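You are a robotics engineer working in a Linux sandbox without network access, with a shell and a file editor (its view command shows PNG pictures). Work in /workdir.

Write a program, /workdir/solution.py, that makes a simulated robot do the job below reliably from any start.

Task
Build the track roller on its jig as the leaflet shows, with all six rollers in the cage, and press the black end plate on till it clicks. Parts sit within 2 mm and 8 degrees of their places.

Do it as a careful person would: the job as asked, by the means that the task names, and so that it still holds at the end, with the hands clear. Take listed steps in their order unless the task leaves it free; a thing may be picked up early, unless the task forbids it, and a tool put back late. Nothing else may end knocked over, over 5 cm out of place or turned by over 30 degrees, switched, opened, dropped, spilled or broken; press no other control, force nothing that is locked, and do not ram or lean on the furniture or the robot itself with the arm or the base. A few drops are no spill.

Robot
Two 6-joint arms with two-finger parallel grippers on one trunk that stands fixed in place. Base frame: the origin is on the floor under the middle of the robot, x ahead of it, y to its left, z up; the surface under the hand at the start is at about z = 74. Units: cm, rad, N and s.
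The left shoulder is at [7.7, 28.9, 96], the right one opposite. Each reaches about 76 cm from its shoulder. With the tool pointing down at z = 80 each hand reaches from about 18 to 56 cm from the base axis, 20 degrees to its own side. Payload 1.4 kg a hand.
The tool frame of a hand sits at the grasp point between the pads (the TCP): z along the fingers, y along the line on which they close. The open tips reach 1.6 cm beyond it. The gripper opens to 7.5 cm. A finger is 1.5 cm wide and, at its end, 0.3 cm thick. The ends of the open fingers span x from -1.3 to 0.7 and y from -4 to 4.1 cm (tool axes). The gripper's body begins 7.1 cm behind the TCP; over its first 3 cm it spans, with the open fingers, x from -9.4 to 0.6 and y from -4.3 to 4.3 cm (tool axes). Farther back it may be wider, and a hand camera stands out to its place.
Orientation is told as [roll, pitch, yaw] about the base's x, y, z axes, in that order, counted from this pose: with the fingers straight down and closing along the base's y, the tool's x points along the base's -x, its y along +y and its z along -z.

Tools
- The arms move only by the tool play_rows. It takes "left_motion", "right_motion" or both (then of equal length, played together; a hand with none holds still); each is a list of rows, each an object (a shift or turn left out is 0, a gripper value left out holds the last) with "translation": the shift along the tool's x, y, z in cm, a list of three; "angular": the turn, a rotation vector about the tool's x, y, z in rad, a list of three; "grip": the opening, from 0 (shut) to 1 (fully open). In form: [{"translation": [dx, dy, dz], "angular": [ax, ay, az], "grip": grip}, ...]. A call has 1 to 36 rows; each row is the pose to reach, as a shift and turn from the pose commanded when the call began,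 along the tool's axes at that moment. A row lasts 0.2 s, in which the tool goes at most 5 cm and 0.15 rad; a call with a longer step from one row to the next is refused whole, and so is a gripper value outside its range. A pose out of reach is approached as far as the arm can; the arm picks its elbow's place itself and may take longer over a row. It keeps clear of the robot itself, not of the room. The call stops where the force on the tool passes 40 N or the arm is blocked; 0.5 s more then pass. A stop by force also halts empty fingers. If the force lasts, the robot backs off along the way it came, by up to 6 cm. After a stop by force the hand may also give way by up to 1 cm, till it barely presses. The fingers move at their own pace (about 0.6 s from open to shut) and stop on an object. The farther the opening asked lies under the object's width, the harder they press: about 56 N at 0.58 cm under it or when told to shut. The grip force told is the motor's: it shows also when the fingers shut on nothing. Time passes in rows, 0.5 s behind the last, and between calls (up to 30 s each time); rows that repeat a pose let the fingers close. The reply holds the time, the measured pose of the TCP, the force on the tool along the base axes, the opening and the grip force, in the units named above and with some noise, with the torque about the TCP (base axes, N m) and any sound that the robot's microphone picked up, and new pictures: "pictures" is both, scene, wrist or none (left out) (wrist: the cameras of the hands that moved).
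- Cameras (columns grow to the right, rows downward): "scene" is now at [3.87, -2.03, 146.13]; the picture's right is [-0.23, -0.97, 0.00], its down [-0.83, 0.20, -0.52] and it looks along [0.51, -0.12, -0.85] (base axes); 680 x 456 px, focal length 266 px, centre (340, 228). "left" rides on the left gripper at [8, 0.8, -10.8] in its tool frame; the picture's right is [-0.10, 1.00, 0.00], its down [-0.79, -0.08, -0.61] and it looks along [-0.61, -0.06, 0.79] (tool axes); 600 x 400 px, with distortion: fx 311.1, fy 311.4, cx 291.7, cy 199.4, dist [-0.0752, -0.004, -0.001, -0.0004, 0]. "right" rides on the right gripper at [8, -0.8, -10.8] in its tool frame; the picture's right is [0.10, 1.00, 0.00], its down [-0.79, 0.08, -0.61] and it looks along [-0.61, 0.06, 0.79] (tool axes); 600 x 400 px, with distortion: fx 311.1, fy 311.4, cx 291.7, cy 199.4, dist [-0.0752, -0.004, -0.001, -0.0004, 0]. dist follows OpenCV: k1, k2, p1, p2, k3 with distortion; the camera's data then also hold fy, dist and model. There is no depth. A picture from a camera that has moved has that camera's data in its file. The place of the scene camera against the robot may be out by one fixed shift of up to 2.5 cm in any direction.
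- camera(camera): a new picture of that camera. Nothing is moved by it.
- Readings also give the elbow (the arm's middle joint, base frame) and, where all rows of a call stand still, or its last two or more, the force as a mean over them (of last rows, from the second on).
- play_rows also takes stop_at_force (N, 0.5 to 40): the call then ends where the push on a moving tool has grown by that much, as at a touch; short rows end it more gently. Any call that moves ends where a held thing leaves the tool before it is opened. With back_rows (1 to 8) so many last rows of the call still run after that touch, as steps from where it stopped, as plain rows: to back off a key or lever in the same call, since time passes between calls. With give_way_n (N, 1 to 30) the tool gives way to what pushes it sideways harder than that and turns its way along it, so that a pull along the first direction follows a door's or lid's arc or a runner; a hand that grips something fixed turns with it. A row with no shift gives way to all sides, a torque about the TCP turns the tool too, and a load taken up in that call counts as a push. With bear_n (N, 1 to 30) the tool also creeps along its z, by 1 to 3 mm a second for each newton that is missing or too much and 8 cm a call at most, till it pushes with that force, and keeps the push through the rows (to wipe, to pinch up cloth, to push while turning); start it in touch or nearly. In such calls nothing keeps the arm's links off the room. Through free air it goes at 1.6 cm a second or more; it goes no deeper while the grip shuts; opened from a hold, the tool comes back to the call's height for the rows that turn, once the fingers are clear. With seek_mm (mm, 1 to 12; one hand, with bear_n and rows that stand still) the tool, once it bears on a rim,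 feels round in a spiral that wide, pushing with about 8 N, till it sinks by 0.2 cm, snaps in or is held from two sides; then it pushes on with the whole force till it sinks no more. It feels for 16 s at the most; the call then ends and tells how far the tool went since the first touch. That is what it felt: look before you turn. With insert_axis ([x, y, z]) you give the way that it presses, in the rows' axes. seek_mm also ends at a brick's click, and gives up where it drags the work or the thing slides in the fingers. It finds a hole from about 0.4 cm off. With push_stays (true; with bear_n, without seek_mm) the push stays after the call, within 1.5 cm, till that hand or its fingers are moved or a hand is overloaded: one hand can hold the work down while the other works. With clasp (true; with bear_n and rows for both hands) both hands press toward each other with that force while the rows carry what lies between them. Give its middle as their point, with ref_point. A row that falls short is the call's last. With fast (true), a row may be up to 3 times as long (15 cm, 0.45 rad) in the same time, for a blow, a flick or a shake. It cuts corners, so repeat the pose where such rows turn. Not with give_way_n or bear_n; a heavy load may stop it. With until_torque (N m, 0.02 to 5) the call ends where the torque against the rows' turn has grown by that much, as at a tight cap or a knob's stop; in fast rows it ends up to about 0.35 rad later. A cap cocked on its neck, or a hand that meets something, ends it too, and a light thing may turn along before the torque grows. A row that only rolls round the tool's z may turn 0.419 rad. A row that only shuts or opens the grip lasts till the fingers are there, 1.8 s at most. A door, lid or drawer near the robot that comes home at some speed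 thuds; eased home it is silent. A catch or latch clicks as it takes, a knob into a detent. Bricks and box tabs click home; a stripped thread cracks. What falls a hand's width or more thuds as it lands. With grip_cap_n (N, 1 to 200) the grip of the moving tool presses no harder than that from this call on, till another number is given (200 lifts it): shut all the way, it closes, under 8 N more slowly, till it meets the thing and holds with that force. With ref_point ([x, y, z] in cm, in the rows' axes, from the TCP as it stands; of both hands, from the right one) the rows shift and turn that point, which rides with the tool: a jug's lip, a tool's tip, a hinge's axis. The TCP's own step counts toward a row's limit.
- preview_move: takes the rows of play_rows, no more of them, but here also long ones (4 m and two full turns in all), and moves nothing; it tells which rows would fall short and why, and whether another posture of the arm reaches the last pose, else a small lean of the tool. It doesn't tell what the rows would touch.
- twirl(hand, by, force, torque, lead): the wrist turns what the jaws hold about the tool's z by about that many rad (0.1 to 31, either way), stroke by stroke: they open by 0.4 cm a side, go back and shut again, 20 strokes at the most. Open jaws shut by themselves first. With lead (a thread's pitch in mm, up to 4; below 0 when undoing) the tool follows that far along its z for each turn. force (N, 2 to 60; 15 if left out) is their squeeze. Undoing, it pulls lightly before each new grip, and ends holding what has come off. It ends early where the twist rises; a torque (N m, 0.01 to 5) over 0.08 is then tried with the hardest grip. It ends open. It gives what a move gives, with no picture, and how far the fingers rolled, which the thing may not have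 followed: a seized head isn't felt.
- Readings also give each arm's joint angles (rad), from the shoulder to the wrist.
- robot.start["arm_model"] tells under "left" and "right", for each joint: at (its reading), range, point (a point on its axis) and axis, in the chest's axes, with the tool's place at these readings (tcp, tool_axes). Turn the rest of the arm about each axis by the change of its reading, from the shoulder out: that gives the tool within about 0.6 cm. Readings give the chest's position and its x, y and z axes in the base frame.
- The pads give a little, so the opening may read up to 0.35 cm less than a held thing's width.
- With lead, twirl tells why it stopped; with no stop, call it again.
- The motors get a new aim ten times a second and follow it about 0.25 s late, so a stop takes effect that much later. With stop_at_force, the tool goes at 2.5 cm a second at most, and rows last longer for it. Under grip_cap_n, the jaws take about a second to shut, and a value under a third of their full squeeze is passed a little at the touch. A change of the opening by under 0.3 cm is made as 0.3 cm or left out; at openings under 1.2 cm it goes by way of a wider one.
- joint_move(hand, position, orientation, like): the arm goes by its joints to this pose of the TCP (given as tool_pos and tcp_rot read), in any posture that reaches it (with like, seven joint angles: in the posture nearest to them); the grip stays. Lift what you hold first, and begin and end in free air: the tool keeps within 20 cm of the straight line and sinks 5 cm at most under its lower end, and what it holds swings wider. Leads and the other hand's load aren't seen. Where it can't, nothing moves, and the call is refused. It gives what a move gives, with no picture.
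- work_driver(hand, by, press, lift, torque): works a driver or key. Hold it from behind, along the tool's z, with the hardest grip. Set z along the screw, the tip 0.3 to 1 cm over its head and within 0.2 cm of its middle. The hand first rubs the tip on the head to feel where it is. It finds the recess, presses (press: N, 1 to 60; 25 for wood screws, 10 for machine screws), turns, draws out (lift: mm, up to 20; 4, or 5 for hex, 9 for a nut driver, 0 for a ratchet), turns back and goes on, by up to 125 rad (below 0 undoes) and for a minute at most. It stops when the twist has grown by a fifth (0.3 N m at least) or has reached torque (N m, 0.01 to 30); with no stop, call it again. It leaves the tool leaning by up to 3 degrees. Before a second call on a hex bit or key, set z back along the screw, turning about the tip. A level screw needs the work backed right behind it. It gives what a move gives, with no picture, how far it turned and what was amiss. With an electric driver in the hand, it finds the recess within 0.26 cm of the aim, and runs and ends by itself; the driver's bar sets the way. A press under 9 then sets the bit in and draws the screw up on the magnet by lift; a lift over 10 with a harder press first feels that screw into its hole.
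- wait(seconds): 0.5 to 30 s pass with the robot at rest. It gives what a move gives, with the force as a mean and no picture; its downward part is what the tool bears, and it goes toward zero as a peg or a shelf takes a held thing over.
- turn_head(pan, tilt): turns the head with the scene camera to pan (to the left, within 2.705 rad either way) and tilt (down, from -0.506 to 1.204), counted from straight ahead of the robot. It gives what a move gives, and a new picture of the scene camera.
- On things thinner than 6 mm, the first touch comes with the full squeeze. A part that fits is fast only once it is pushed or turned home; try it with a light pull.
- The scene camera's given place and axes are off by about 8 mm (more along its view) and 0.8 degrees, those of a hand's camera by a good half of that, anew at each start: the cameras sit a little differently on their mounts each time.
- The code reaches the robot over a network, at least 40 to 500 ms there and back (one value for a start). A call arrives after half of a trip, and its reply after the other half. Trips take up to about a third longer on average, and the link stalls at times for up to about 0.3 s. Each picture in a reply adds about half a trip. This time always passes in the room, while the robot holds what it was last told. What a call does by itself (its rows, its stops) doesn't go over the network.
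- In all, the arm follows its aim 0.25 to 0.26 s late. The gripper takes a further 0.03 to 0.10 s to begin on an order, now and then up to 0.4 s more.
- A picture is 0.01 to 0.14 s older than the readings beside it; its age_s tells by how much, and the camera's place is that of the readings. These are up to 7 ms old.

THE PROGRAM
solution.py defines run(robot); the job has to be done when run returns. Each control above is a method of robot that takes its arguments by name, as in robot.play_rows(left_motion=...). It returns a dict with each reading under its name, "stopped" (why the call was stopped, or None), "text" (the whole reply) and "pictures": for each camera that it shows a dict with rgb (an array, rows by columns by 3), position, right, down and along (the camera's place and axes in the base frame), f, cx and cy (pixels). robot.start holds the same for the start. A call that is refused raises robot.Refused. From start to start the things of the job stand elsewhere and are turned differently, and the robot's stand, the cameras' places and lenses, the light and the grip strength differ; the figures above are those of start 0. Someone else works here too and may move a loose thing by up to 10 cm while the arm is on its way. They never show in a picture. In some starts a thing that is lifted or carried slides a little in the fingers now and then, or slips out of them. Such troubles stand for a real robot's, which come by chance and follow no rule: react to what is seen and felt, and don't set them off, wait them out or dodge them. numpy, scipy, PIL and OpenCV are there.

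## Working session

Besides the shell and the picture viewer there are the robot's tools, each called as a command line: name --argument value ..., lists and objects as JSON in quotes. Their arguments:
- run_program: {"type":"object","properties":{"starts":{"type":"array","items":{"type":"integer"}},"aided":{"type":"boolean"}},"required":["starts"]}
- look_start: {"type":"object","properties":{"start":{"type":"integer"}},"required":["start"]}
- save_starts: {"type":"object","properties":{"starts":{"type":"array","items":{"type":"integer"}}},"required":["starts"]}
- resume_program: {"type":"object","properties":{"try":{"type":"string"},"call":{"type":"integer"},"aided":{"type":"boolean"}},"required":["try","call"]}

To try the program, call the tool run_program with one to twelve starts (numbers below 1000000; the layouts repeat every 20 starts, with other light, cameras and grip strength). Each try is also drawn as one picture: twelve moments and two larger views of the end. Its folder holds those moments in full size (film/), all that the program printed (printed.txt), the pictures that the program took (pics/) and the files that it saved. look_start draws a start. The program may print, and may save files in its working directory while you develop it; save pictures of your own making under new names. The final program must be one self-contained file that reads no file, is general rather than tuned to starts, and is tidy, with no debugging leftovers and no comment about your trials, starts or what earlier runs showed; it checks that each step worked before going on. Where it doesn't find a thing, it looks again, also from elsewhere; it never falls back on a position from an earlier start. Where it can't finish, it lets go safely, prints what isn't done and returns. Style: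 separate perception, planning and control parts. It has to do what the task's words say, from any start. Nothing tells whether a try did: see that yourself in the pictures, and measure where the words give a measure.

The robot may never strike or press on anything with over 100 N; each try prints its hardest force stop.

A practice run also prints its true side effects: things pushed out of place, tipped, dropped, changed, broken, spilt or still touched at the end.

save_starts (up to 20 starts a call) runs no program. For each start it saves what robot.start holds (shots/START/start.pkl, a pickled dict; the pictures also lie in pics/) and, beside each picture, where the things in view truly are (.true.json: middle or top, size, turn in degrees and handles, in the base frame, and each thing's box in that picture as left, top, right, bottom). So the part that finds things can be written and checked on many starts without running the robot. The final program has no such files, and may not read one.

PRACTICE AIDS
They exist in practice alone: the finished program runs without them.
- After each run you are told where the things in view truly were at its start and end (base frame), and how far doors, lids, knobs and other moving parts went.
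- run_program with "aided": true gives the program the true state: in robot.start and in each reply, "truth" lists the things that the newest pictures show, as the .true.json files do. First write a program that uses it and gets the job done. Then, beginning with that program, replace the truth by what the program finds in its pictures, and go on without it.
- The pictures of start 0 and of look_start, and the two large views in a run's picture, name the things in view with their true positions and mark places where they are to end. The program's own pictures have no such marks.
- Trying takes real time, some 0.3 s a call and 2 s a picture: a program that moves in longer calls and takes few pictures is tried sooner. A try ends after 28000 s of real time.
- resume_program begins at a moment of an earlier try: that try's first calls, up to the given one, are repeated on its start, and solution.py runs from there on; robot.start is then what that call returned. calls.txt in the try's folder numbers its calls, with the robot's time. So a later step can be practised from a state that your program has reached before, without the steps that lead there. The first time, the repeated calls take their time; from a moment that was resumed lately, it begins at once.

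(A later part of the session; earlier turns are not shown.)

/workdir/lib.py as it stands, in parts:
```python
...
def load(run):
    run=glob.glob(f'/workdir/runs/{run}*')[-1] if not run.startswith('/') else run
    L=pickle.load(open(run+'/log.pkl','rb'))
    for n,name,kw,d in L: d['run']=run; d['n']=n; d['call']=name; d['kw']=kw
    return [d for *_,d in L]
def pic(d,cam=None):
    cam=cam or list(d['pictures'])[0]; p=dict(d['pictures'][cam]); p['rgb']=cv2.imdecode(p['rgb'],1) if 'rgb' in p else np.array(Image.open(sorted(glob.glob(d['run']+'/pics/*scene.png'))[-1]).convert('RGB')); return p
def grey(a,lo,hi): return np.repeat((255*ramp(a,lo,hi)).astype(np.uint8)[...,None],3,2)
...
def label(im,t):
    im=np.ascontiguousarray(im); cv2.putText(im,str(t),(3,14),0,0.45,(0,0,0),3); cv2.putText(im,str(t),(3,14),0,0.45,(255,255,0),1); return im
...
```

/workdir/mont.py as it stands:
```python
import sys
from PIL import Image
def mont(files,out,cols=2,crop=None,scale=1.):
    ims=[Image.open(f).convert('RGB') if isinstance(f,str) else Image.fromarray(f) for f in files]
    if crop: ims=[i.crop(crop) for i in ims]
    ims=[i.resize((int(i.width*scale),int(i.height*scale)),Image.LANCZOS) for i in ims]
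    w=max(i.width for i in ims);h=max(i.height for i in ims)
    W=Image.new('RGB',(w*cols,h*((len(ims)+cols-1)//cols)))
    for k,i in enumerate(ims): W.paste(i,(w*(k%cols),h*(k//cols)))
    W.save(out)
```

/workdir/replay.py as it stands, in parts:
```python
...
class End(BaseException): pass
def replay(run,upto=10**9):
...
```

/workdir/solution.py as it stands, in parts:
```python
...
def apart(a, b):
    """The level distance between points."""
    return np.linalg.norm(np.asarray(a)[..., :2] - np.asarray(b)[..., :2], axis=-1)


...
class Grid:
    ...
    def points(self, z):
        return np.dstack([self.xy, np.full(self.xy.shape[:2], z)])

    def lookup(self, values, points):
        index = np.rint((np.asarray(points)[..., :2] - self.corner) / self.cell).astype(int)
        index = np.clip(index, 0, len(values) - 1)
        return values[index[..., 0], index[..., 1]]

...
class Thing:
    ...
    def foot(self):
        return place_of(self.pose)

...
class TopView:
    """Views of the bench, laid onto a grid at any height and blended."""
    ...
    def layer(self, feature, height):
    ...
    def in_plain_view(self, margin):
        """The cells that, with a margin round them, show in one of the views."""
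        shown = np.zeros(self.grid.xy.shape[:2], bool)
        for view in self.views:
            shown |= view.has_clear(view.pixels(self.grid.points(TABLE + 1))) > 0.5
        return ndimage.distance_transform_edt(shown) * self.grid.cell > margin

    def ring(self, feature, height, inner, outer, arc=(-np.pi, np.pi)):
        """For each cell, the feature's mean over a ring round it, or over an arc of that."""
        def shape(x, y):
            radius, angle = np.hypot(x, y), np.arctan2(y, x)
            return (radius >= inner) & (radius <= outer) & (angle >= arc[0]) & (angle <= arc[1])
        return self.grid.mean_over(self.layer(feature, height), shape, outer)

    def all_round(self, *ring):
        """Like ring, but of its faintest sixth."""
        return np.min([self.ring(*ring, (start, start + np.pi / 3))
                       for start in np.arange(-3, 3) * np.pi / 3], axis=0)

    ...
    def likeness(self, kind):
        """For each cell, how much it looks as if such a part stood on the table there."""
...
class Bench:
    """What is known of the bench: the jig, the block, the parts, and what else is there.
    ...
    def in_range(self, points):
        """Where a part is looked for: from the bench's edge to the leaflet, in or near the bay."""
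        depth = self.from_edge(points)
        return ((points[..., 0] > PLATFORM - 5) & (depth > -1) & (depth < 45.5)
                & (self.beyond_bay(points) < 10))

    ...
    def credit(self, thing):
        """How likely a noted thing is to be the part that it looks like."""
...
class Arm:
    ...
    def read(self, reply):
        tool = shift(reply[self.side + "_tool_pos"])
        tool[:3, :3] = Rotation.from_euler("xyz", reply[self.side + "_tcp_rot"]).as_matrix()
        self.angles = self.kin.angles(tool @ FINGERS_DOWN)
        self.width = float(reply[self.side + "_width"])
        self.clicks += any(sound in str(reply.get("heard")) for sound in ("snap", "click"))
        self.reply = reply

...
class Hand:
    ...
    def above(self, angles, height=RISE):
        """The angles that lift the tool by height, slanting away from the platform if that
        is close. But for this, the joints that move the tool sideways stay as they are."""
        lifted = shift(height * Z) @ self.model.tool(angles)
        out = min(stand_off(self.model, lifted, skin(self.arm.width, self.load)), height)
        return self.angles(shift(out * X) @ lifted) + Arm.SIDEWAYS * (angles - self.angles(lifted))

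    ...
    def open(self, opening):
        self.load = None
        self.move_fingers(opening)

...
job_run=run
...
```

```bash
cd /workdir; awk '$1>=133 && $1<=268' runs/053_start2318/dbg.txt | cut -c1-170 | grep -v ' jig ' | head -80; cat lib.py; cat t90.py
```

```text
137 recognise tyre [54.0 6.2 74.0] 0.77 [[0.85 [0.2 0.0 0.0]]]
137 locate tyre 0.57 1.00 [-0.6 0.7 -3.4]
137 TAKE tyre [54.2 6.3 74.0] left 1.20 [340.0 22.0] [320.0 22.0]
141 locate tyre 0.11 0.97 [3.2 4.1 1.1]
141 MISHAP the tyre is no longer there
146 recognise tyre [54.2 6.3 74.0] 1.00 []
245 recognise tyre [55.8 13.8 74.0] 0.52 [[0.77 [-0.2 -0.2 0.0]]]
245 locate tyre 0.56 1.00 [0.4 1.4 -4.2]
245 TAKE tyre [55.6 13.7 74.0] left 1.10 [350.0 15.0] [320.0 15.0]
249 locate tyre 0.71 0.98 [-0.3 0.6 -3.4]
249   off [5.4 -1.9 5.0]
251 locate tyre 0.69 0.97 [1.5 -0.2 -2.0]
251   off [0.1 -0.5 1.0]
253   shut 5.81 [0.5 0.1 -0.3]
254 load 0.51 0.92 [0.2 0.2 -0.6 0.2 0.3 0.0] 0.25
254 load 0.70 0.92 [1.4 0.1 -1.9 0.2 0.4 -0.0] 0.70
258 load 0.80 0.92 [0.0 0.0 -0.1 0.0 0.1 -0.0] 0.25
258 load 0.80 0.92 [0.1 0.0 -0.1 0.0 0.1 -0.0] 0.70
258   off [-1.2 -0.5 26.4]
260 load 0.76 0.92 [0.0 0.0 0.0 -0.0 0.0 0.0] 0.25
260 load 0.78 0.92 [-0.1 0.0 0.1 -0.0 0.1 0.0] 0.70
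260   off [-0.1 0.3 28.5]
261   in 1.40 [0.1 0.1 -0.6] [0.60 0.20 -1.80]
262   in 0.00 [0.1 0.2 0.9] [-1.20 -0.20 2.90]
268 work tyre 0.00 0.73 1.00 [0.0 -0.1 1.6 0.9 0.5 0.0]
268 work tyre 1.20 0.75 1.00 [0.4 -0.8 4.6 -0.3 0.3 -0.0]
268 work tyre 2.00 0.35 1.00 [1.7 0.1 20.7 0.2 1.5 0.0]
import glob,pickle,json,sys,time
from PIL import Image
from mont import mont
for f in sorted(glob.glob('/workdir/src/*.py')): exec(compile(open(f).read(),f,'exec'))
np.set_printoptions(precision=3,suppress=True,linewidth=170)
def load(run):
    run=glob.glob(f'/workdir/runs/{run}*')[-1] if not run.startswith('/') else run
    L=pickle.load(open(run+'/log.pkl','rb'))
    for n,name,kw,d in L: d['run']=run; d['n']=n; d['call']=name; d['kw']=kw
    return [d for *_,d in L]
def pic(d,cam=None):
    cam=cam or list(d['pictures'])[0]; p=dict(d['pictures'][cam]); p['rgb']=cv2.imdecode(p['rgb'],1) if 'rgb' in p else np.array(Image.open(sorted(glob.glob(d['run']+'/pics/*scene.png'))[-1]).convert('RGB')); return p
def grey(a,lo,hi): return np.repeat((255*ramp(a,lo,hi)).astype(np.uint8)[...,None],3,2)
def draw(rgb,uvs,box=None,sc=3,cols=((255,0,0),(0,255,0),(255,0,255),(0,255,255),(255,255,0)),gain=1,rad=16):
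    x0,y0,x1,y1=[int(v) for v in (box if box is not None else (0,0,rgb.shape[1],rgb.shape[0]))]
    M=np.array([[sc,0,-sc*x0],[0,sc,-sc*y0]],float)
    im=cv2.warpAffine((255*(rgb/255.)**(1/gain)).astype(np.uint8),M,(int((x1-x0)*sc),int((y1-y0)*sc)),flags=cv2.INTER_CUBIC)
    for k,uv in enumerate(uvs):
        for u in np.reshape(uv,(-1,2)):
            if np.all(np.abs(u)<5000): cv2.circle(im,(int(round((u[0]-x0)*sc*16)),int(round((u[1]-y0)*sc*16))),rad,cols[k%len(cols)],-1,cv2.LINE_AA,4)
    return im
def label(im,t):
    im=np.ascontiguousarray(im); cv2.putText(im,str(t),(3,14),0,0.45,(0,0,0),3); cv2.putText(im,str(t),(3,14),0,0.45,(255,255,0),1); return im
RUNS=sorted(glob.glob('/workdir/runs/01[12]_*'))
def readq(K,d,side):
    T=shift(d[side+'_tool_pos']); T[:3,:3]=Rotation.from_euler('xyz',d[side+'_tcp_rot']).as_matrix(); return K.angles(T@FINGERS_DOWN)
def truth(d):
    t=d['truth']; return t['things'] if isinstance(t,dict) else t
def hovers():
    CAL=pickle.load(open('/workdir/cal.pkl','rb'))
    for run in RUNS:
        L=load(run); b=[t for d in L if 'truth' in d for t in truth(d) if t['name']=='roller block'][0]
        J=upright(np.r_[b['centre'][:2],74],np.radians(b['yaw']+90))@shift([1.5,13.5,0])
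        if run.endswith('103'): J=upright([33.8,-1.5,74])
        to=CAL[run]['jig']@invert(J)
        for d in L:
            if isinstance(d['tag'],tuple) and d['pictures']:
                side=list(d['pictures'])[0]; K=Kinematics(L[0],side); A=ArmModel(K,CAL[run][side][0]); A.errors=CAL[run][side][1]; q=readq(K,d,side); p=pic(d)
                ts=[t for t in truth(d) if t['name']==d['tag'][1] and apart(t['centre'],d['tag'][2])<0.5]
                if not ts: continue
                t=ts[0]; foot=carry(to,np.r_[t['centre'][:2],74.8 if t['foot_top_z'][0]>74.5 else 74])
                yield dict(run=run[-3:],side=side,p=p,view=View(p,A.camera(q)),tool=A.tool(q),name=t['name']+(' lying' if t['tilt']>45 else ''),foot=foot,yaw=np.radians(t['yaw'])+heading_of(to),jig=CAL[run]['jig'],n=d['n'])
def dbg(*a,**k): pass
KINDS={k.name:k for k in PARTS+(FALLEN_ROLLER,)}
def state(name='st305.pkl',run='030*305'):
    s=pickle.load(open('/workdir/'+name,'rb')); B=Bench.__new__(Bench); B.__dict__.update(s['b']); B.grid=Grid((44,0),48,0.2); B.lost=None; B.refuted=[]
    B.loose=[Thing(KINDS[k],*r) for k,*r in s['loose']]; B.built=[Thing(KINDS[k],p,sure=True) for k,p in s['built']]
    st=pickle.load(open('/workdir/shots/0/start.pkl','rb')); M={}
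    for side,(mt,e,o) in s['models'].items():
        M[side]=ArmModel(Kinematics(st,side),mt); M[side].errors=e; M[side].origin=o
    return B,Planner(B,M)
# contact sheet of a run's pictures: t90.py run from to step
from lib import *
import os
run=glob.glob('runs/%s*'%sys.argv[1])[0]; a,b,st=map(int,sys.argv[2:5])
fs=[f for f in sorted(glob.glob(run+'/pics/*.png')) if a<=int(os.path.basename(f).split('_')[0])<=b][::st]
ims=[label(cv2.resize(np.array(Image.open(f).convert('RGB'))[:400,100:500],(150,150)),os.path.basename(f)[:5]) for f in fs]
print(len(ims)); mont(ims,sys.argv[5] if len(sys.argv)>5 else "a.png",13)
```

```bash
cd /workdir; cat src/e1_survey.py
```

```text
# ======================================================================================
# Perception: the bench
# ======================================================================================


class TopView:
    """Views of the bench, laid onto a grid at any height and blended."""

    def __init__(self, views, middle, reach, cell=0.2):
        self.views, self.grid, self.layers = views, Grid(middle, reach, cell), {}

    def layer(self, feature, height):
        if (feature, height) not in self.layers:
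            total = count = 0
            for view in self.views:
                pixels = view.pixels(self.grid.points(TABLE + height))
                shown = view.has_clear(pixels)
                total = total + shown * view.sample(getattr(view, feature), pixels)
                count = count + shown
            self.layers[feature, height] = total / np.maximum(count, 1)
        return self.layers[feature, height]

    def in_plain_view(self, margin):
        """The cells that, with a margin round them, show in one of the views."""
        shown = np.zeros(self.grid.xy.shape[:2], bool)
        for view in self.views:
            shown |= view.has_clear(view.pixels(self.grid.points(TABLE + 1))) > 0.5
        return ndimage.distance_transform_edt(shown) * self.grid.cell > margin

    def ring(self, feature, height, inner, outer, arc=(-np.pi, np.pi)):
        """For each cell, the feature's mean over a ring round it, or over an arc of that."""
        def shape(x, y):
            radius, angle = np.hypot(x, y), np.arctan2(y, x)
            return (radius >= inner) & (radius <= outer) & (angle >= arc[0]) & (angle <= arc[1])
        return self.grid.mean_over(self.layer(feature, height), shape, outer)

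    def all_round(self, *ring):
        """Like ring, but of its faintest sixth."""
        return np.min([self.ring(*ring, (start, start + np.pi / 3))
                       for start in np.arange(-3, 3) * np.pi / 3], axis=0)

    def lone_disc(self, height):
        """For each cell, how much it looks like a roller's top with no more steel round it."""
        return self.ring("mirror", height, 0, 0.45) - 2 * self.ring("mirror", height, 0.85, 1.25)

    def likeness(self, kind):
        """For each cell, how much it looks as if such a part stood on the table there."""
        ring, all_round = self.ring, self.all_round
        if kind is ROLLER:
            return ring("steel", 2.0, 0, 0.45) * ramp(-ring("foreign", 2.0, 1.1, 1.7), -0.5, -0.1)
        alone = ramp(ring("wood", 0.7, 3.5, 4.3), 0.3, 0.6)
        if kind is CAGE:
            brass = all_round("brass", 0.8, 1.2, 2.2) - ring("brass", 0.8, 3, 4) / 2
            return alone * ramp(brass, 0, 0.35)
        if kind is TYRE:
            return (alone * all_round("steel", 2.35, 2.45, 2.85)
                    * ramp(-ring("steel", 2.35, 0, 2), -0.8, -0.3))
        white_ring = ramp(ring("shade", 0.8, 2.0, 2.4) - ring("shade", 0.8, 1.45, 1.75), 0.15, 0.45)
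        if kind is RACE:
            return (alone * all_round("steel", 0.5, 1.8, 2.4)
                    * (1 - ndimage.maximum_filter(white_ring, 5)))
        return (alone * white_ring * ramp(all_round("shade", 0.8, 2.0, 2.4), 0.1, 0.45)
                * ramp(ring("steel", 0.8, 1.2, 2.3), 0.25, 0.55))

    def peaks(self, kind, scores, least, height=0.0):
        """The things that the scores point at, the best first."""
        tops = (scores >= ndimage.maximum_filter(scores, 7)) & (scores > least)
        things = []
        for score, xy in sorted(zip(scores[tops], self.grid.xy[tops]), key=lambda top: -top[0]):
            if all(apart(xy, thing.foot) > 2 * kind.radius for thing in things):
                things.append(Thing(kind, upright(np.r_[xy, TABLE + height]), float(score)))
        return things


BLOCK_HALF, BLOCK_HEIGHT = (4.0, 5.8), 1.2
BLOCK_HOLES = np.array([(x, y, 0) for x in (-2.1, 2.1) for y in (-4.0, 0, 4.0)])


def spot_block(above):
    """The pose of the wooden block, known by its six holes, or None."""
    darker = above.ring("shade", BLOCK_HEIGHT, 0, 0.5) - above.ring("shade", BLOCK_HEIGHT, 0.9, 1.4)
    filled = above.ring("steel", BLOCK_HEIGHT + 1, 0, 0.5)
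    holes = (np.maximum(ramp(darker, 0, 0.4), filled)
             * (1 - above.ring("foreign", BLOCK_HEIGHT, 0.9, 2.5)) ** 3)
    best = (0.2, None)
    for yaw in np.radians(np.arange(-90, 90, 3)):
        marks = np.sort([np.roll(holes, -np.rint(hole[:2] / above.grid.cell).astype(int), (0, 1))
                         for hole in carry(turn(2, yaw), BLOCK_HOLES)], axis=0)[:4].mean(0)
        cell = np.unravel_index(np.argmax(marks), marks.shape)
        if marks[cell] > best[0]:
            best = (marks[cell], upright(np.r_[above.grid.xy[cell], TABLE], yaw))
    return best[1]


def spot_fallen_roller(view, point):
    """The pose of a roller that lies on its side near point, or None: a steel oblong."""
    above = TopView([view], point, 3.0, 0.05)
    steel = above.layer("steel", point[2] - TABLE + 1.05) > 0.5
    patches, count = ndimage.label(ndimage.binary_opening(steel, iterations=3))
    for cells in sorted((above.grid.xy[patches == index + 1] for index in range(count)),
                        key=lambda cells: apart(cells.mean(0), point))[:1]:
        spreads, ways = np.linalg.eigh(np.cov(cells.T))
        breadth, length = np.sqrt(12 * spreads)
        if 1.5 < length < 2.6 and 0.45 < breadth < min(1.25, length / 1.55):
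            across = ways[:, 0]
            to_eye = unit(view.eye - point)[:2] @ across
            middle = cells.mean(0) - 0.2 * to_eye * across
            return upright(np.r_[middle, point[2]], np.arctan2(ways[1, 1], ways[0, 1]))
    return None


@dataclass
class Solid:
    """An upright prism that stands on a rectangle widened by radius. Where a touch from
    above does no harm, the room over it counts several times."""

    pose: np.ndarray
    half: tuple
    radius: float
    top: float
    over: float = 1.0

    def beyond(self, points):
        return beyond_box(carry(invert(self.pose), points), self.half) - self.radius

    def distance(self, points):
        return np.maximum(self.beyond(points), self.over * (points[..., 2] - self.top))


def overlap(one, other):
    return apart(one.foot, other.foot) < one.kind.radius + other.kind.radius - 0.3


class Bench:
    """What is known of the bench: the jig, the block, the parts, and what else is there.

    refuted: suspects that a close look didn't bear out, each with the camera's place.
    failures: the spots of parts that couldn't be taken, once for each attempt.
    lost: a part that left the fingers and hasn't been seen since, as it was last held.
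    """

    def __init__(self, view, jig):
        self.jig, self.lost = jig, None
        self.loose, self.built, self.refuted, self.failures = [], [], [], []
        above = TopView([view], (44, 0), 48)
        self.grid = above.grid
        cells = self.grid.points(TABLE)
        hidden = cells[..., 0] < PLATFORM + 6
        foreign = above.layer("foreign", 0) * (apart(cells, self.axis) > 9)
        bulk = self.grid.mean_over(foreign, lambda x, y: np.hypot(x, y) < 4.5, 4.5) > 0.72
        self.scenery = (self.distance_to(bulk) < 2.8) & ~hidden
        self.block = spot_block(TopView([view], self.axis, 26))
        self.survey(above)
        self.heights = self.other_heights(above, (foreign > 0.5) & ~hidden)

    @property
    def axis(self):
        return place_of(self.jig)

    @property
    def cage(self):
        return next(thing for thing in self.built if thing.kind is CAGE)

    @property
    def rollers(self):
        return [thing for thing in self.built if thing.kind is ROLLER]

    def beyond_bay(self, points):
        """How far points lie beyond the tape lines that mark off this job's part of the bench."""
        return np.abs(carry(invert(self.jig), points)[..., 1]) - 25

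    def from_edge(self, points):
        """How far points lie in from the bench's front edge."""
        return carry(invert(self.jig), points)[..., 0] + 21.5

    def in_range(self, points):
        """Where a part is looked for: from the bench's edge to the leaflet, in or near the bay."""
        depth = self.from_edge(points)
        return ((points[..., 0] > PLATFORM - 5) & (depth > -1) & (depth < 45.5)
                & (self.beyond_bay(points) < 10))

    def beyond_block(self, points):
        if self.block is None:
            return np.full(np.shape(points)[:-1], np.inf)
        return beyond_box(carry(invert(self.block), points), BLOCK_HALF)

    def ground(self, point):
        """The point dropped onto what carries a part there: jig plate, block or table."""
        on_plate = beyond_box(carry(invert(self.jig), point), PLATE_HALF) < 0.2
        height = PLATE_TOP if on_plate else TABLE + BLOCK_HEIGHT * (self.beyond_block(point) < 0)
        return np.r_[point[:2], height]

    def depths(self, points):
        """How deep points lie in the table, the block, the jig or the work; below zero outside."""
        heights = points[..., 2]
        on_plate = -beyond_box(carry(invert(self.jig), points), PLATE_HALF)
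        depths = [TABLE - heights, np.minimum(on_plate, PLATE_TOP - heights),
                  np.minimum(-self.beyond_block(points), TABLE + BLOCK_HEIGHT - heights)]
        for pose, body in ([(self.jig, JIG_BODY)]
                           + [(pose, BOLT_BODY) for pose in self.jig @ shift(WASHERS)]
                           + [(thing.pose, thing.kind.body) for thing in self.built]):
            radius, z = apart(points, place_of(pose)), heights - pose[2, 3]
            depths += [np.min([outer - radius, radius - (inner or -outer), z - foot, top - z],
                              axis=0)
                       for inner, outer, foot, top in body]
        return np.max(depths, axis=0)

    def distance_to(self, cells):
        return ndimage.distance_transform_edt(~cells) * self.grid.cell

    def other_heights(self, above, foreign):
        """How high things may stand that are no part of the job. Leaflets lean back."""
        cells = self.grid.points(TABLE)
        for thing in (thing for kind in PARTS for thing in self.likeliest(kind)):
            foreign &= apart(cells, thing.foot) > thing.kind.radius + 0.5 + 0.9 * thing.kind.height
        foreign = ndimage.binary_opening(foreign, iterations=2)
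        pale = above.layer("steel", 0) * (above.layer("shade", 0) < -0.1)
        paper = self.scenery & (self.grid.mean_over(pale, lambda x, y: np.hypot(x, y) < 4, 4) > 0.2)
        slope = 2.2 * self.distance_to(~(self.scenery | foreign))
        leaflets = self.distance_to(paper) <= 2
        others = (self.distance_to(foreign & ~leaflets) < 0.8) | (self.beyond_bay(cells) > 3)
        return np.maximum(6.5 * others,
                          np.minimum(slope, 27) * (leaflets & (foreign | self.scenery)))

    def survey(self, above):
        """Notes what looks like a part on the table."""
        cells = above.grid.points(TABLE)
        plausible = (~self.grid.lookup(self.scenery, cells) & self.in_range(cells)
                     & (beyond_box(carry(invert(self.jig), cells), PLATE_HALF) > 0.5)
                     & above.in_plain_view(1.2))
        for kind in filter(self.missing, PARTS):
            for thing in above.peaks(kind, above.likeness(kind) * plausible, 0.3):
                self.suspect(thing)

    def review(self, view, point):
        """Takes in a close view of a point's surroundings. Rollers suspected on bare wood go."""
        above = TopView([view], point, 16)
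        bare = (above.in_plain_view(1.2)
                & (ndimage.maximum_filter(above.ring("mirror", 2.0, 0, 0.45), 9) < 0.2))
        self.loose = [thing for thing in self.loose if thing.sure or thing.kind is not ROLLER
                      or apart(thing.foot, point) > 9 or not above.grid.lookup(bare, thing.foot)]
        self.survey(above)

    def survey_jig(self, views):
        """Notes the rollers on and close to the jig, whose tops agree in many views."""
        above = TopView(views, self.axis, 10.0, 0.1)
        local = carry(invert(self.jig), above.grid.points(TABLE))
        beyond = beyond_box(local, PLATE_HALF)
        on_plate = ((beyond < 0.2) & (apart(local, 0 * Z) > (3.4 if self.built else 2.6))
                    & (off_bolts(np.eye(4), local) > 1.0))
        beside = (beyond > 0.4) & (beyond < 3.0)
        for kind, height, top, plausible in ((ROLLER, PLATE_TOP - TABLE, 2.8, on_plate),
                                             (ROLLER, 0, 2.0, beside),
                                             (FALLEN_ROLLER, 0, 1.0, beside)):
            scores = above.ring("steel", top, 0, 0.4) - above.ring("steel", top, 0.9, 1.3)
            for thing in above.peaks(kind, scores * plausible, 0.45, height):
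                if kind is ROLLER:
                    thing.score, thing.sure = 1.0, True
                    self.loose = [other for other in self.loose
                                  if other.part is not ROLLER
                                  or apart(other.foot, thing.foot) > 1.1]
                if not any(overlap(thing, other) and self.credit(other) > 0.5
                           for other in self.loose):
                    self.loose.append(thing)

    def suspect(self, thing):
        """Notes a thing, unless its spot is known to be taken or it has been noted before."""
        rivals = [other for other in self.loose
                  if overlap(thing, other) and (other.sure or other.part is thing.part)]
        if not any(other.sure or other.score > thing.score for other in rivals):
            self.loose = [other for other in self.loose if other not in rivals] + [thing]

    def credit(self, thing):
        """How likely a noted thing is to be the part that it looks like."""
        credit = 0.8 ** self.failures_at(thing.foot)
        if thing.sure:
            return credit
        outdone = any(other.claim > thing.claim and overlap(thing, other) for other in self.loose)
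        astray = ramp(self.beyond_bay(thing.foot), 0, 3)
        return (credit * thing.score * 0.6 ** len(self.vain_looks(thing)) * (1 - 0.5 * astray)
                * (0.3 if outdone else 1) * (0.45 if self.beyond_block(thing.foot) < 1.0 else 1))

    def failures_at(self, point):
        return sum(apart(foot, point) < 1.5 for foot in self.failures)

    def vain_looks(self, thing):
        """From where such a thing has been looked for at its spot, in vain."""
        return [eye for other, eye in self.refuted
                if other.part is thing.part and apart(other.foot, thing.foot) < 1.5]

    def missing(self, kind):
        """How many parts of the kind the work on the jig still lacks."""
        return (6 if kind is ROLLER else 1) - sum(thing.kind is kind for thing in self.built)

    def likeliest(self, kind):
        """The loose things most likely to be the missing parts of the kind."""
        things = [thing for thing in self.loose if thing.part is kind]
        return sorted(things, key=self.credit, reverse=True)[:self.missing(kind)]

    def seats(self, kind):
        """The poses on the jig that wait for a part of the kind."""
        if kind is not ROLLER:
            return [self.jig @ upright(kind.seat * Z, np.pi / 6)]
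        pockets = [upright(self.axis + ROLLER.seat * Z, heading_of(self.cage.pose) + k * np.pi / 3)
                   @ shift(PITCH_RADIUS * X) for k in range(6)]
        return [pocket for pocket in pockets
                if all(apart(roller.foot, place_of(pocket)) > 0.8 for roller in self.rollers)]

    def roller_misses(self, angle=0.0):
        """How far each seated roller would stand off its place, with the work turned by angle."""
        places = carry(self.jig, PITCH_RADIUS * spoke((np.arange(6) + 0.5) * np.pi / 3 - angle))
        return np.array([apart(places, roller.foot).min() for roller in self.rollers])

    def confirm(self, thing):
        """Takes a part as found by a close look, in place of whatever was suspected there."""
        self.loose = [other for other in self.loose if not overlap(thing, other)] + [thing]
        shadow = thing.kind.radius + 1.5 + 0.9 * thing.kind.height
        self.heights[(apart(self.grid.xy, thing.foot) < shadow) & ~self.scenery] = 0

    def forget(self, thing):
        self.loose = [other for other in self.loose if other is not thing]

    def lose(self, thing, offset=0 * Z):
        """Takes a thing as no longer where it was: it is to be looked for about offset away."""
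        self.forget(thing)
        self.lost = Thing(thing.kind, shift(offset) @ thing.pose)

    def build_in(self, thing):
        """Takes a part as seated on the jig."""
        foot = np.r_[(thing.foot if thing.kind is ROLLER else self.axis)[:2],
                     TABLE + thing.kind.seat]
        self.built.append(Thing(thing.kind, upright(foot, heading_of(thing.pose)), sure=True))
        self.lost = None
        self.loose = [other for other in self.loose
                      if self.missing(other.part) and apart(other.foot, self.axis) > 3]

    def turn_cage(self, angle):
        """Takes in that the cage has turned, and its rollers with it."""
        for thing in self.built:
            if thing.kind in (CAGE, ROLLER):
                thing.pose = swivel(self.axis, turn(2, angle)) @ thing.pose

    def obstacles(self):
        """The loose things that are likely to be real."""
        likely = [thing for kind in PARTS for thing in self.likeliest(kind)]
        return [thing for thing in self.loose
                if thing.sure or thing in likely or self.credit(thing) > 0.7]

    def solids(self, without=None):
        """What stands in a hand's way, other than the heights and the thing left out."""
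        solids = [Solid(self.jig, PLATE_HALF, 0.15, PLATE_TOP),
                  Solid(self.jig, (0, 0), 2.2, TABLE + 2.0),
                  Solid(self.jig, (0, 0), 0.5, TABLE + 3.9)]
        solids += [Solid(bolt, (0, 0), 0.8, TABLE + 1.5) for bolt in self.jig @ shift(WASHERS)]
        if self.block is not None:
            solids.append(Solid(self.block, BLOCK_HALF, 0.3, TABLE + BLOCK_HEIGHT))
        for thing in self.built + self.obstacles():
            if thing is not without:
                margin, over = (0, 4) if thing in self.built else (0.25, 1)
                solids += [Solid(thing.pose, (0, 0), outer + margin, thing.foot[2] + top, over)
                           for _, outer, _, top in thing.kind.body]
        return solids
```

```bash
cd /workdir; ls runs/053_start2318/pics | awk -F_ '$1>=137 && $1<=246' | tr '\n' ' '; python - <<'E'
from lib import *
L=load('053_start2318')
ims=[label(cv2.resize(pic(d)['rgb'],(300,200)),d['n']) for d in L if 141<=d['n']<=245 and d['pictures']]
print(len(ims)); mont(ims,'a.png',6)
E
```

```text
137_right.json 137_right.png 140_right.json 140_right.png 143_right.json 143_right.png 147_right.json 147_right.png 153_right.json 153_right.png 164_right.json 164_right.png 171_left.json 171_left.png 175_left.json 175_left.png 181_left.json 181_left.png 183_scene.json 183_scene.png 187_right.json 187_right.png 191_right.json 191_right.png 196_right.json 196_right.png 200_right.json 200_right.png 205_right.json 205_right.png 209_right.json 209_right.png 213_right.json 213_right.png 219_right.json 219_right.png 225_left.json 225_left.png 230_right.json 230_right.png 234_right.json 234_right.png 237_right.json 237_right.png 240_right.json 240_right.png 243_right.json 243_right.png 246_right.json 246_right.png 31
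```

View /workdir/a.png

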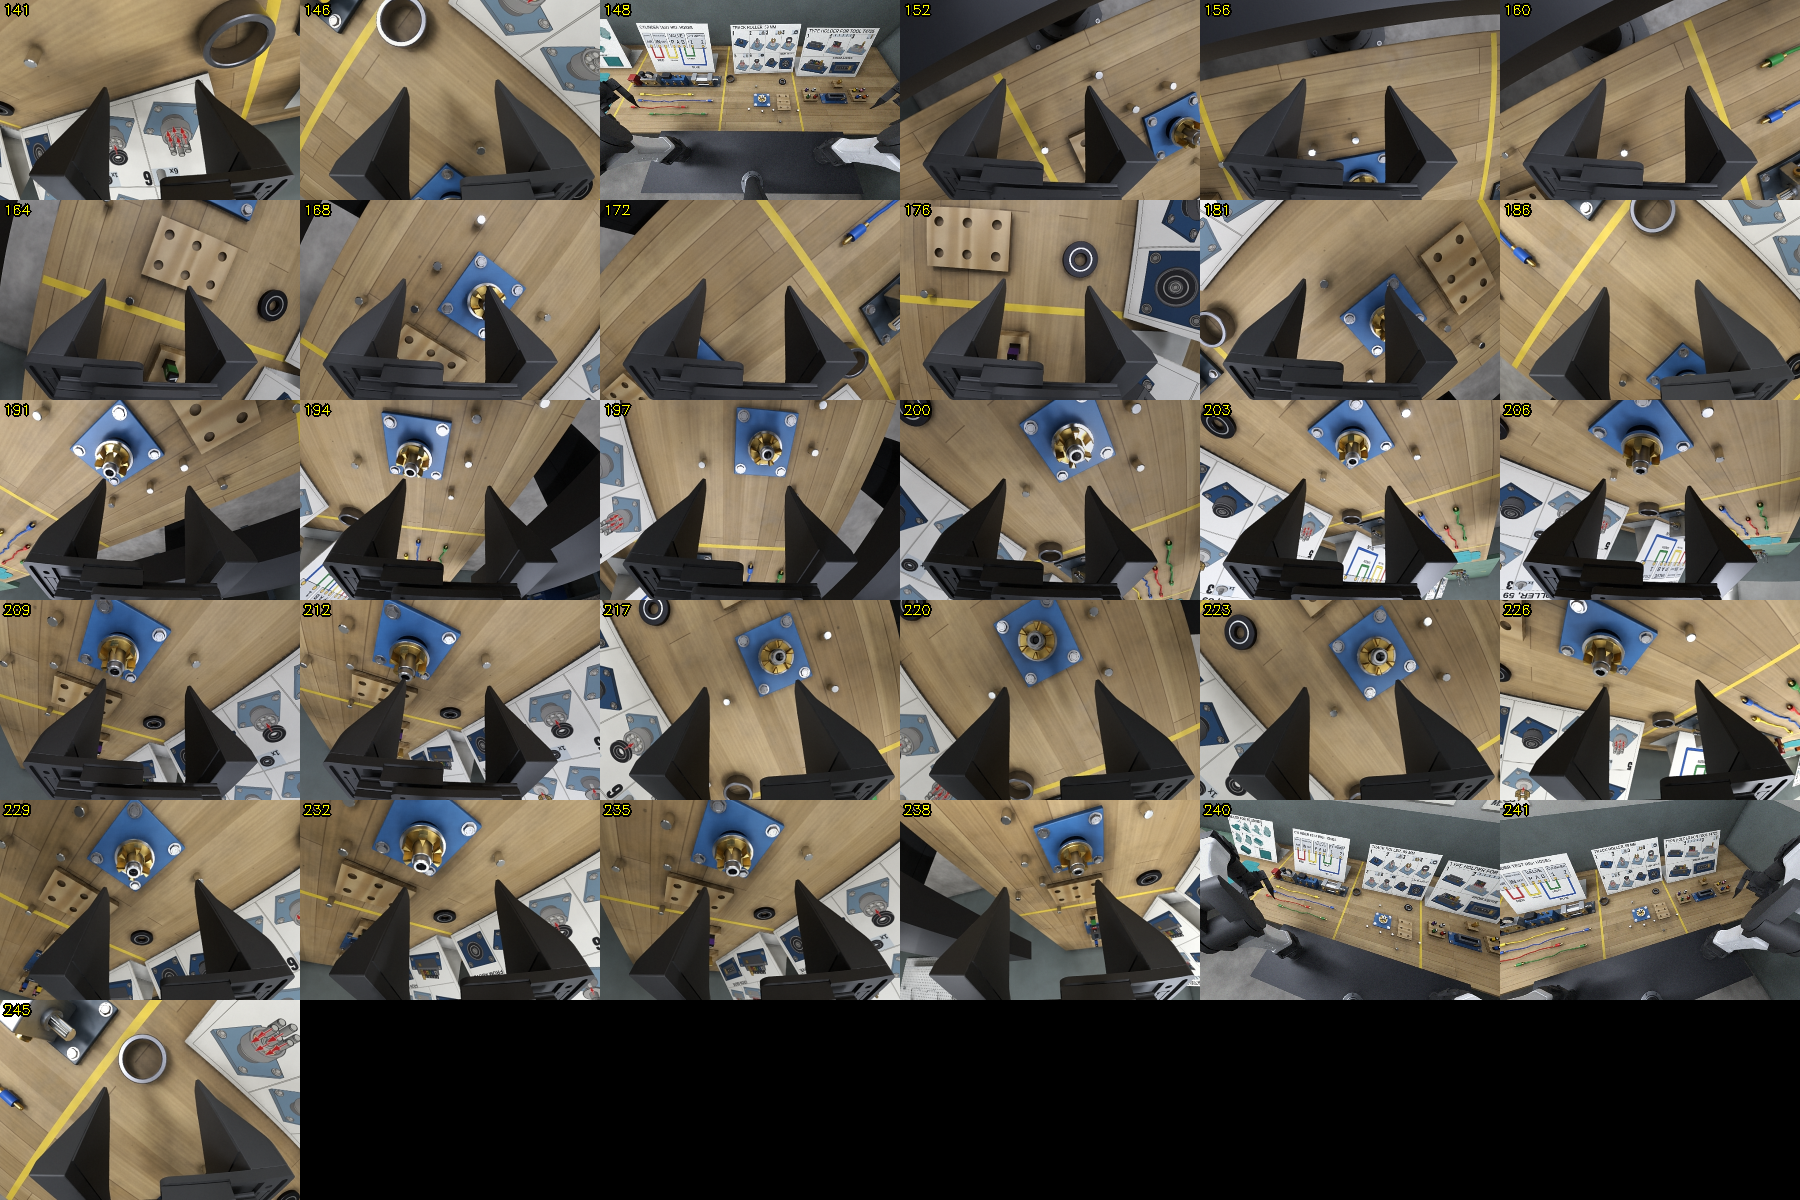

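```bash
cd /workdir; cat t94.py | head -40; cat replay.py | head -60; grep -n "class View" -A75 src/b_view.py
```

```text
# held parts over the jig: error against truth of the logged fit and of variants
from lib import *
from multiprocessing import Pool
import dataclasses
KIND={k.name:k for k in PARTS}
NAME={'inner race':'flanged inner race','cage':'brass cage','tyre':'steel tyre','end plate':'black end plate'}
AX={0:(43.8,-6.5),1:(43.8,-1.5),2:(33.8,-1.5),3:(33.8,-1.5),4:(33.8,-6.5),5:(43.8,3.5),6:(33.8,-11.5),7:(38.8,3.5),8:(38.8,-6.5),9:(38.8,-1.5),10:(43.8,8.5),11:(43.8,8.5),12:(33.8,8.5),13:(33.8,8.5),14:(48.8,3.5),15:(43.8,8.5),16:(38.8,-1.5),17:(42.63,5.2),18:None,19:(33.8,-1.5)}
def dbg(*a,**k): pass
def cases(f,names=NAME):
    for d in pickle.load(open(f,'rb')):
        if not d['load'] or d['load'][0] not in names or not d['truth']: continue
        s=int(d['run'].split('start')[1]); jig=[x[1] for x in d['fits'] if x[0]=='jig']; name=d['load'][0]
        mine=[x[1] for x in d['fits'] if x[0]==name]; t=[t for t in d['truth'] if t['name']==NAME[name]]
        jl=[l for l in d['lines'] if l.startswith('jig ')]; ll=[l for l in d['lines'] if l.startswith('load ')]
        if not (jig and mine and t and jl and AX[s%20]) or float(jl[-1].split()[1])<0.6: continue
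        J=upright(np.r_[AX[s%20],74],np.pi/4*(s%20==17)); to=jig[-1]@invert(J); true=carry(to,t[0]['centre'])
        k=KIND[name]; v=View(pic(d),d['pose'],[hand_blocker(d['tool'],d['width']+0.1)])
        yield d,k,v,d['tool']@d['load'][1],mine[-1],float(ll[-1].split()[1]),true
def err(k,pose,true,d):
    e=carry(pose,k.height/2*Z)-true; y=unit(d['tool'][:3,1]*(1,1,0)); return np.array([e@np.cross(y,Z),e@y,e[2]])
def wide(v,k,guess):
    spin=0.03 if k is CAGE else 1e-4; slid=[0.3,0.04,0.15,0.006,0.03,spin]
    st=[guess@swivel(k.grip_height*Z,turn(1,sw))@shift(h*Z) for sw,h in product((-0.12,0,0.12),(-0.4,0,0.4))]
    return max((fit_part(v,k,s,slid,0.7) for s in st),key=lambda f:f.support)
def one(f):
    out=[]
    for d,k,v,guess,pose,sup,true in cases(f):
        w=wide(v,k,guess)
        out.append((d['run'],d['n'],k.name,sup,*err(k,pose,true,d),w.support,*err(k,w.pose,true,d),57.3*lean_of(pose),57.3*lean_of(w.pose)))
    return out
if __name__=='__main__':
    with Pool(2) as p: R=sum(p.map(one,sorted(glob.glob('/tmp/big/0[45]*')),1),[])
    pickle.dump(R,open('r94.pkl','wb'))
    for name in NAME:
        A=np.array([r[3:] for r in R if r[2]==name]); print(name,len(A))
        for lab,c in (('log',0),('wide',4)): print('   ',lab,'sup',np.percentile(A[:,c],(2,10,50)).round(2),'mean',A[:,c+1:c+4].mean(0).round(2),'sd',A[:,c+1:c+4].std(0).round(2),'>2.5mm',(np.hypot(A[:,c+1],A[:,c+2])>0.25).sum())
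    for r in R:
        if max(np.hypot(*r[4:6]),np.hypot(*r[8:10]))>0.3: print(r[0],r[1],r[2],np.round(r[3:],2))
# replay(run, upto) -> namespace of that run's solution.py, with its Job at call upto
import glob,pickle,cv2,sys,types,os,numpy as np
class End(BaseException): pass
def replay(run,upto=10**9):
    run=glob.glob(f'/workdir/runs/{run}*')[-1]; L=[d for *_,d in pickle.load(open(run+'/log.pkl','rb'))]
    def full(d):
        d=dict(d); d['pictures']={c:dict(p,rgb=cv2.imdecode(p['rgb'],1)) for c,p in d['pictures'].items()}; return d
    class R:
        start=full(L[0]); n=0; Refused=Exception
        def __getattr__(s,name):
            def f(**k):
                s.n+=1
                if s.n>upto or s.n>=len(L): raise End()
                return full(L[s.n])
            return f
    m=types.ModuleType('sol'); sys.modules['sol']=m; exec(compile(open(run+'/solution.py').read(),'sol','exec'),m.__dict__)
    m.dbg=lambda *a,**k:None; init=m.Job.__init__
    def keep(s,r): m.job=s; init(s,r)
    m.Job.__init__=keep
    try: m.job_run(R())
    except End: pass
    return m
def adopt(m,ns):
    """rebuild bench and planner of replayed module m with the classes of namespace ns"""
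    K={k.name:k for k in ns['PARTS']+(ns['FALLEN_ROLLER'],)}; T=lambda t:ns['Thing'](K[t.kind.name],t.pose,t.score,t.sure)
    B=ns['Bench'].__new__(ns['Bench']); B.__dict__.update(m.job.bench.__dict__); B.loose=[T(t) for t in B.loose]; B.built=[T(t) for t in B.built]; B.refuted=[(T(t),e) for t,e in B.refuted]
    M={}
    for s,h in m.job.mover.hands.items():
        M[s]=ns['ArmModel'].__new__(ns['ArmModel']); M[s].__dict__.update(h.model.__dict__); q=np.array([x[0] for x in M[s].sights]); M[s].origin=(M[s].tool(q)-M[s].kin.tool(q))[:,:3,3].mean(0)
    return B,ns['Planner'](B,M)
26:class View:
27-    """A picture and its camera, with the colours measured against the bench's wood.
28-
29-    light: brightness, 1 on wood. cool: blue beyond the wood's share, 0 on wood in any
30-    shade, above 0 on steel, paper and the jig, below 0 on brass and tape. hue: the like,
31-    but regardless of brightness. green: beyond the wood's share. The blockers tell what
32-    stands in the camera's way.
33-    """
34-
35-    def __init__(self, picture, pose, blockers=()):
36-        self.pose, self.blockers = pose, list(blockers)
37-        self.focal = np.array([picture["f"], picture.get("fy", picture["f"])], float)
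38-        self.centre = np.array([picture["cx"], picture["cy"]], float) - 0.5
39-        self.lens = np.array(picture.get("dist", np.zeros(5)), float)
40-        rgb = np.asarray(picture["rgb"], np.float32)
41-        self.size = np.array(rgb.shape[1::-1])
42-        red, green, blue = rgb[::3, ::3].reshape(-1, 3).T
43-        wood = wood_among(red, blue)
44-        share = float(np.median(blue[wood] / (red[wood] + 1)))
45-        level = float(np.median(red[wood])) + 1
46-        self.light = rgb.sum(-1) / (float(np.median((red + green + blue)[wood])) + 1)
47-        green = np.log((rgb[..., 1] + 12) / np.sqrt((rgb[..., 0] + 12) * (rgb[..., 2] + 12)))
48-        self.green = green - np.median(green[::3, ::3].ravel()[wood])
49-        self.cool = (rgb[..., 2] - share * rgb[..., 0]) / level
50-        self.hue = np.log((rgb[..., 2] + 12 * share) / (share * (rgb[..., 0] + 12)))
51-
52-    @property
53-    def eye(self):
54-        return self.pose[:3, 3]
55-
56-    @cached_property
57-    def steel(self):
58-        grey = ramp(-np.abs(ndimage.uniform_filter(self.green, 3) + 0.06), -0.3, -0.2)
59-        return ramp(self.hue, 0.15, 0.35) * ramp(-self.hue, -1.0, -0.85) * grey
60-
61-    @cached_property
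62-    def mirror(self):
63-        """Steel, also where it mirrors something black."""
64-        return np.maximum(self.steel, ramp(-self.light, -0.32, -0.2))
65-
66-    @cached_property
67-    def brass(self):
68-        return ramp(-self.hue, 0.1, 0.3)
69-
70-    @cached_property
71-    def foreign(self):
72-        """Neither wood nor yellow tape."""
73-        return ramp(self.hue, 0.18, 0.35)
74-
75-    @cached_property
76-    def wood(self):
77-        return 1 - self.foreign
78-
79-    @cached_property
80-    def shade(self):
81-        return -np.log(np.clip(self.light, 0.1, 1.3))
82-
83-    @cached_property
84-    def unblocked(self):
85-        """1 at the pixels that no blocker close to the camera covers."""
86-        spots = np.stack(np.meshgrid(*(np.arange(2, size, 4) for size in self.size)), -1)
87-        rays = np.dstack([(spots - self.centre) / self.focal, np.ones(spots.shape[:2])])
88-        points = carry(self.pose, rays[..., None, :] * np.arange(5, 15, 0.25)[:, None])
89-        covered = np.zeros(spots.shape[:2], bool)
90-        for contains in self.blockers:
91-            covered |= contains(points).any(-1)
92-        clear = ~ndimage.binary_dilation(covered, iterations=2)
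93-        return cv2.resize(clear.astype(np.float32), tuple(self.size.tolist()))
94-
95-    def pixels(self, points):
96-        local = (np.asarray(points, float) - self.eye) @ self.pose[:3, :3]
97-        x, y = (local[..., i] / np.maximum(local[..., 2], 1e-3) for i in (0, 1))
98-        k1, k2, p1, p2, k3 = self.lens
99-        r2 = np.minimum(x * x + y * y, 2.5)
100-        gain = 1 + r2 * (k1 + r2 * (k2 + r2 * k3))
101-        bent = (x * gain + 2 * p1 * x * y + p2 * (r2 + 2 * x * x),
```

```bash
cd /workdir; cat > t101.py <<'E'
from replay import *
from lib import mont,grey,label
import sys
seen=[]
import replay as RP
src=open(glob.glob('runs/053_start2318')[0]+'/solution.py').read()
# hook survey
old_exec=exec
run=glob.glob('/workdir/runs/053_start2318')[0]
L=[d for *_,d in pickle.load(open(run+'/log.pkl','rb'))]
def full(d):
    d=dict(d); d['pictures']={c:dict(p,rgb=cv2.imdecode(p['rgb'],1)) for c,p in d['pictures'].items()}; return d
class R:
    start=full(L[0]); n=0; Refused=Exception
    def __getattr__(s,name):
        def f(**k):
            R.n+=1
            if R.n>245: raise End()
            return full(L[R.n])
        return f
m=types.ModuleType('sol'); sys.modules['sol']=m; exec(compile(src,'sol','exec'),m.__dict__); m.dbg=lambda *a,**k:None
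sv=m.Bench.survey; P=np.array([55.6,13.7,74]); ims=[]
def survey(s,above):
    sv(s,above)
    if R.n<140: return
    g=above.grid; near=m.apart(g.xy,P)<2.5
    if not near.any(): return
    lk=above.likeness(m.TYRE); cells=g.points(m.TABLE)
    st=above.all_round("steel",2.35,2.45,2.85); k=np.unravel_index(np.argmax(st*near),st.shape)
    print(R.n,'like %.2f'%(lk*near).max(),'steel %.2f'%st[k],g.xy[k],'alone %.2f'%above.ring("wood",0.7,3.5,4.3)[k],'inner %.2f'%above.ring("steel",2.35,0,2)[k],'scenery',s.grid.lookup(s.scenery,cells)[k],'range',s.in_range(cells)[k],'plain',above.in_plain_view(1.2)[k],[(round(t.score,2),t.foot.round(1),round(s.credit(t),2)) for t in s.loose if t.kind is m.TYRE])
    if R.n in (146,148,186,240,241):
        a=m.TopView(above.views,P,8,0.06); ims.append(label(grey(a.layer('steel',2.35),0,1),R.n)); ims.append(label(grey(a.layer('wood',.7),0,1),R.n))
m.Bench.survey=survey
try: m.job_run(R())
except End: pass
mont(ims,'a.png',6)
E
python t101.py
```

```text
146 like 0.12 steel 0.12 [55.37 13.27] alone 0.71 inner 0.04 scenery False range True plain True []
148 like 0.44 steel 0.44 [55.4 13.6] alone 0.93 inner 0.05 scenery False range True plain True [(0.44, array([55.4, 13.6, 74. ]), np.float64(0.13))]
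186 like 0.00 steel 0.00 [54.64 12.07] alone 0.75 inner 0.21 scenery False range True plain True [(0.44, array([55.4, 13.6, 74. ]), np.float64(0.13))]
240 like 0.29 steel 0.29 [55.2 13.4] alone 0.90 inner 0.11 scenery False range True plain True [(0.44, array([55.4, 13.6, 74. ]), np.float64(0.13)), (0.38, array([50.8, 25.6, 74. ]), np.float64(0.06))]
241 like 0.52 steel 0.52 [55.8 13.8] alone 0.91 inner 0.03 scenery False range True plain True [(0.52, array([55.8, 13.8, 74. ]), np.float64(0.16)), (0.4, array([51.2, 26.6, 74. ]), np.float64(0.06))]
245 like 0.77 steel 0.77 [55.6 13.6] alone 1.00 inner -0.00 scenery False range True plain True [(0.4, array([51.2, 26.6, 74. ]), np.float64(0.06)), (1.0, array([55.6, 13.7, 74. ]), np.float64(1.0))]
```

```bash
cd /workdir; cat > t102.py <<'E'
from replay import *
m=replay('053_start2318',149); B=m.job.bench
for t in B.loose: print(t.kind.name,round(t.score,2),t.sure,t.foot.round(1),round(B.credit(t),2))
E
python t102.py
```

```text
roller 0.85 False [ 31.8 -29.2  74. ] 0.85
roller 0.84 False [ 42.4 -38.6  74. ] 0.42
roller 0.59 False [ 47.4 -38.6  74. ] 0.29
roller 0.52 False [ 54.4 -21.2  74. ] 0.16
roller 0.5 False [ 53.  -20.6  74. ] 0.15
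roller 0.43 False [ 42.4 -42.6  74. ] 0.21
roller 0.42 False [38.2 24.2 74. ] 0.21
roller 0.31 False [ 58. -33.  74.] 0.3
roller 1.0 True [ 32.3 -14.2  74. ] 1.0
roller 1.0 False [49.4 -4.4 74. ] 1.0
roller 0.99 False [31.6 -7.6 74. ] 0.99
roller 0.66 False [ 55.  -22.8  74. ] 0.2
roller 0.66 False [ 52.  -21.4  74. ] 0.2
roller 0.58 False [61.   9.8 74. ] 0.58
roller 0.49 False [53.6 19.4 74. ] 0.32
roller 0.33 False [50.2 19.4 74. ] 0.21
roller 0.73 False [55.2 16.3 74. ] 0.73
roller 0.7 False [53.8 11.9 74. ] 0.7
roller 0.68 False [53.6 15.3 74. ] 0.68
roller 0.66 False [56.2 11.1 74. ] 0.66
tyre 0.44 False [55.4 13.6 74. ] 0.13
roller 0.98 False [32.6  0.8 74. ] 0.98
roller 0.88 False [ 24.8 -17.8  74. ] 0.88
roller 0.76 False [53.2 14.2 74. ] 0.76
roller 0.75 False [ 46.4 -42.   74. ] 0.38
roller 0.7 False [57.4 12.  74. ] 0.7
roller 0.57 False [57.8 15.4 74. ] 0.57
roller 0.56 False [49.  27.2 74. ] 0.28
roller 0.48 False [ 51.6 -23.2  74. ] 0.15
roller 0.45 False [29.4 26.6 74. ] 0.23
roller 0.33 False [49.  20.6 74. ] 0.16
end plate 1.0 False [ 53.6 -22.6  74. ] 1.0
end plate 0.33 False [55.6 13.8 74. ] 0.1
```

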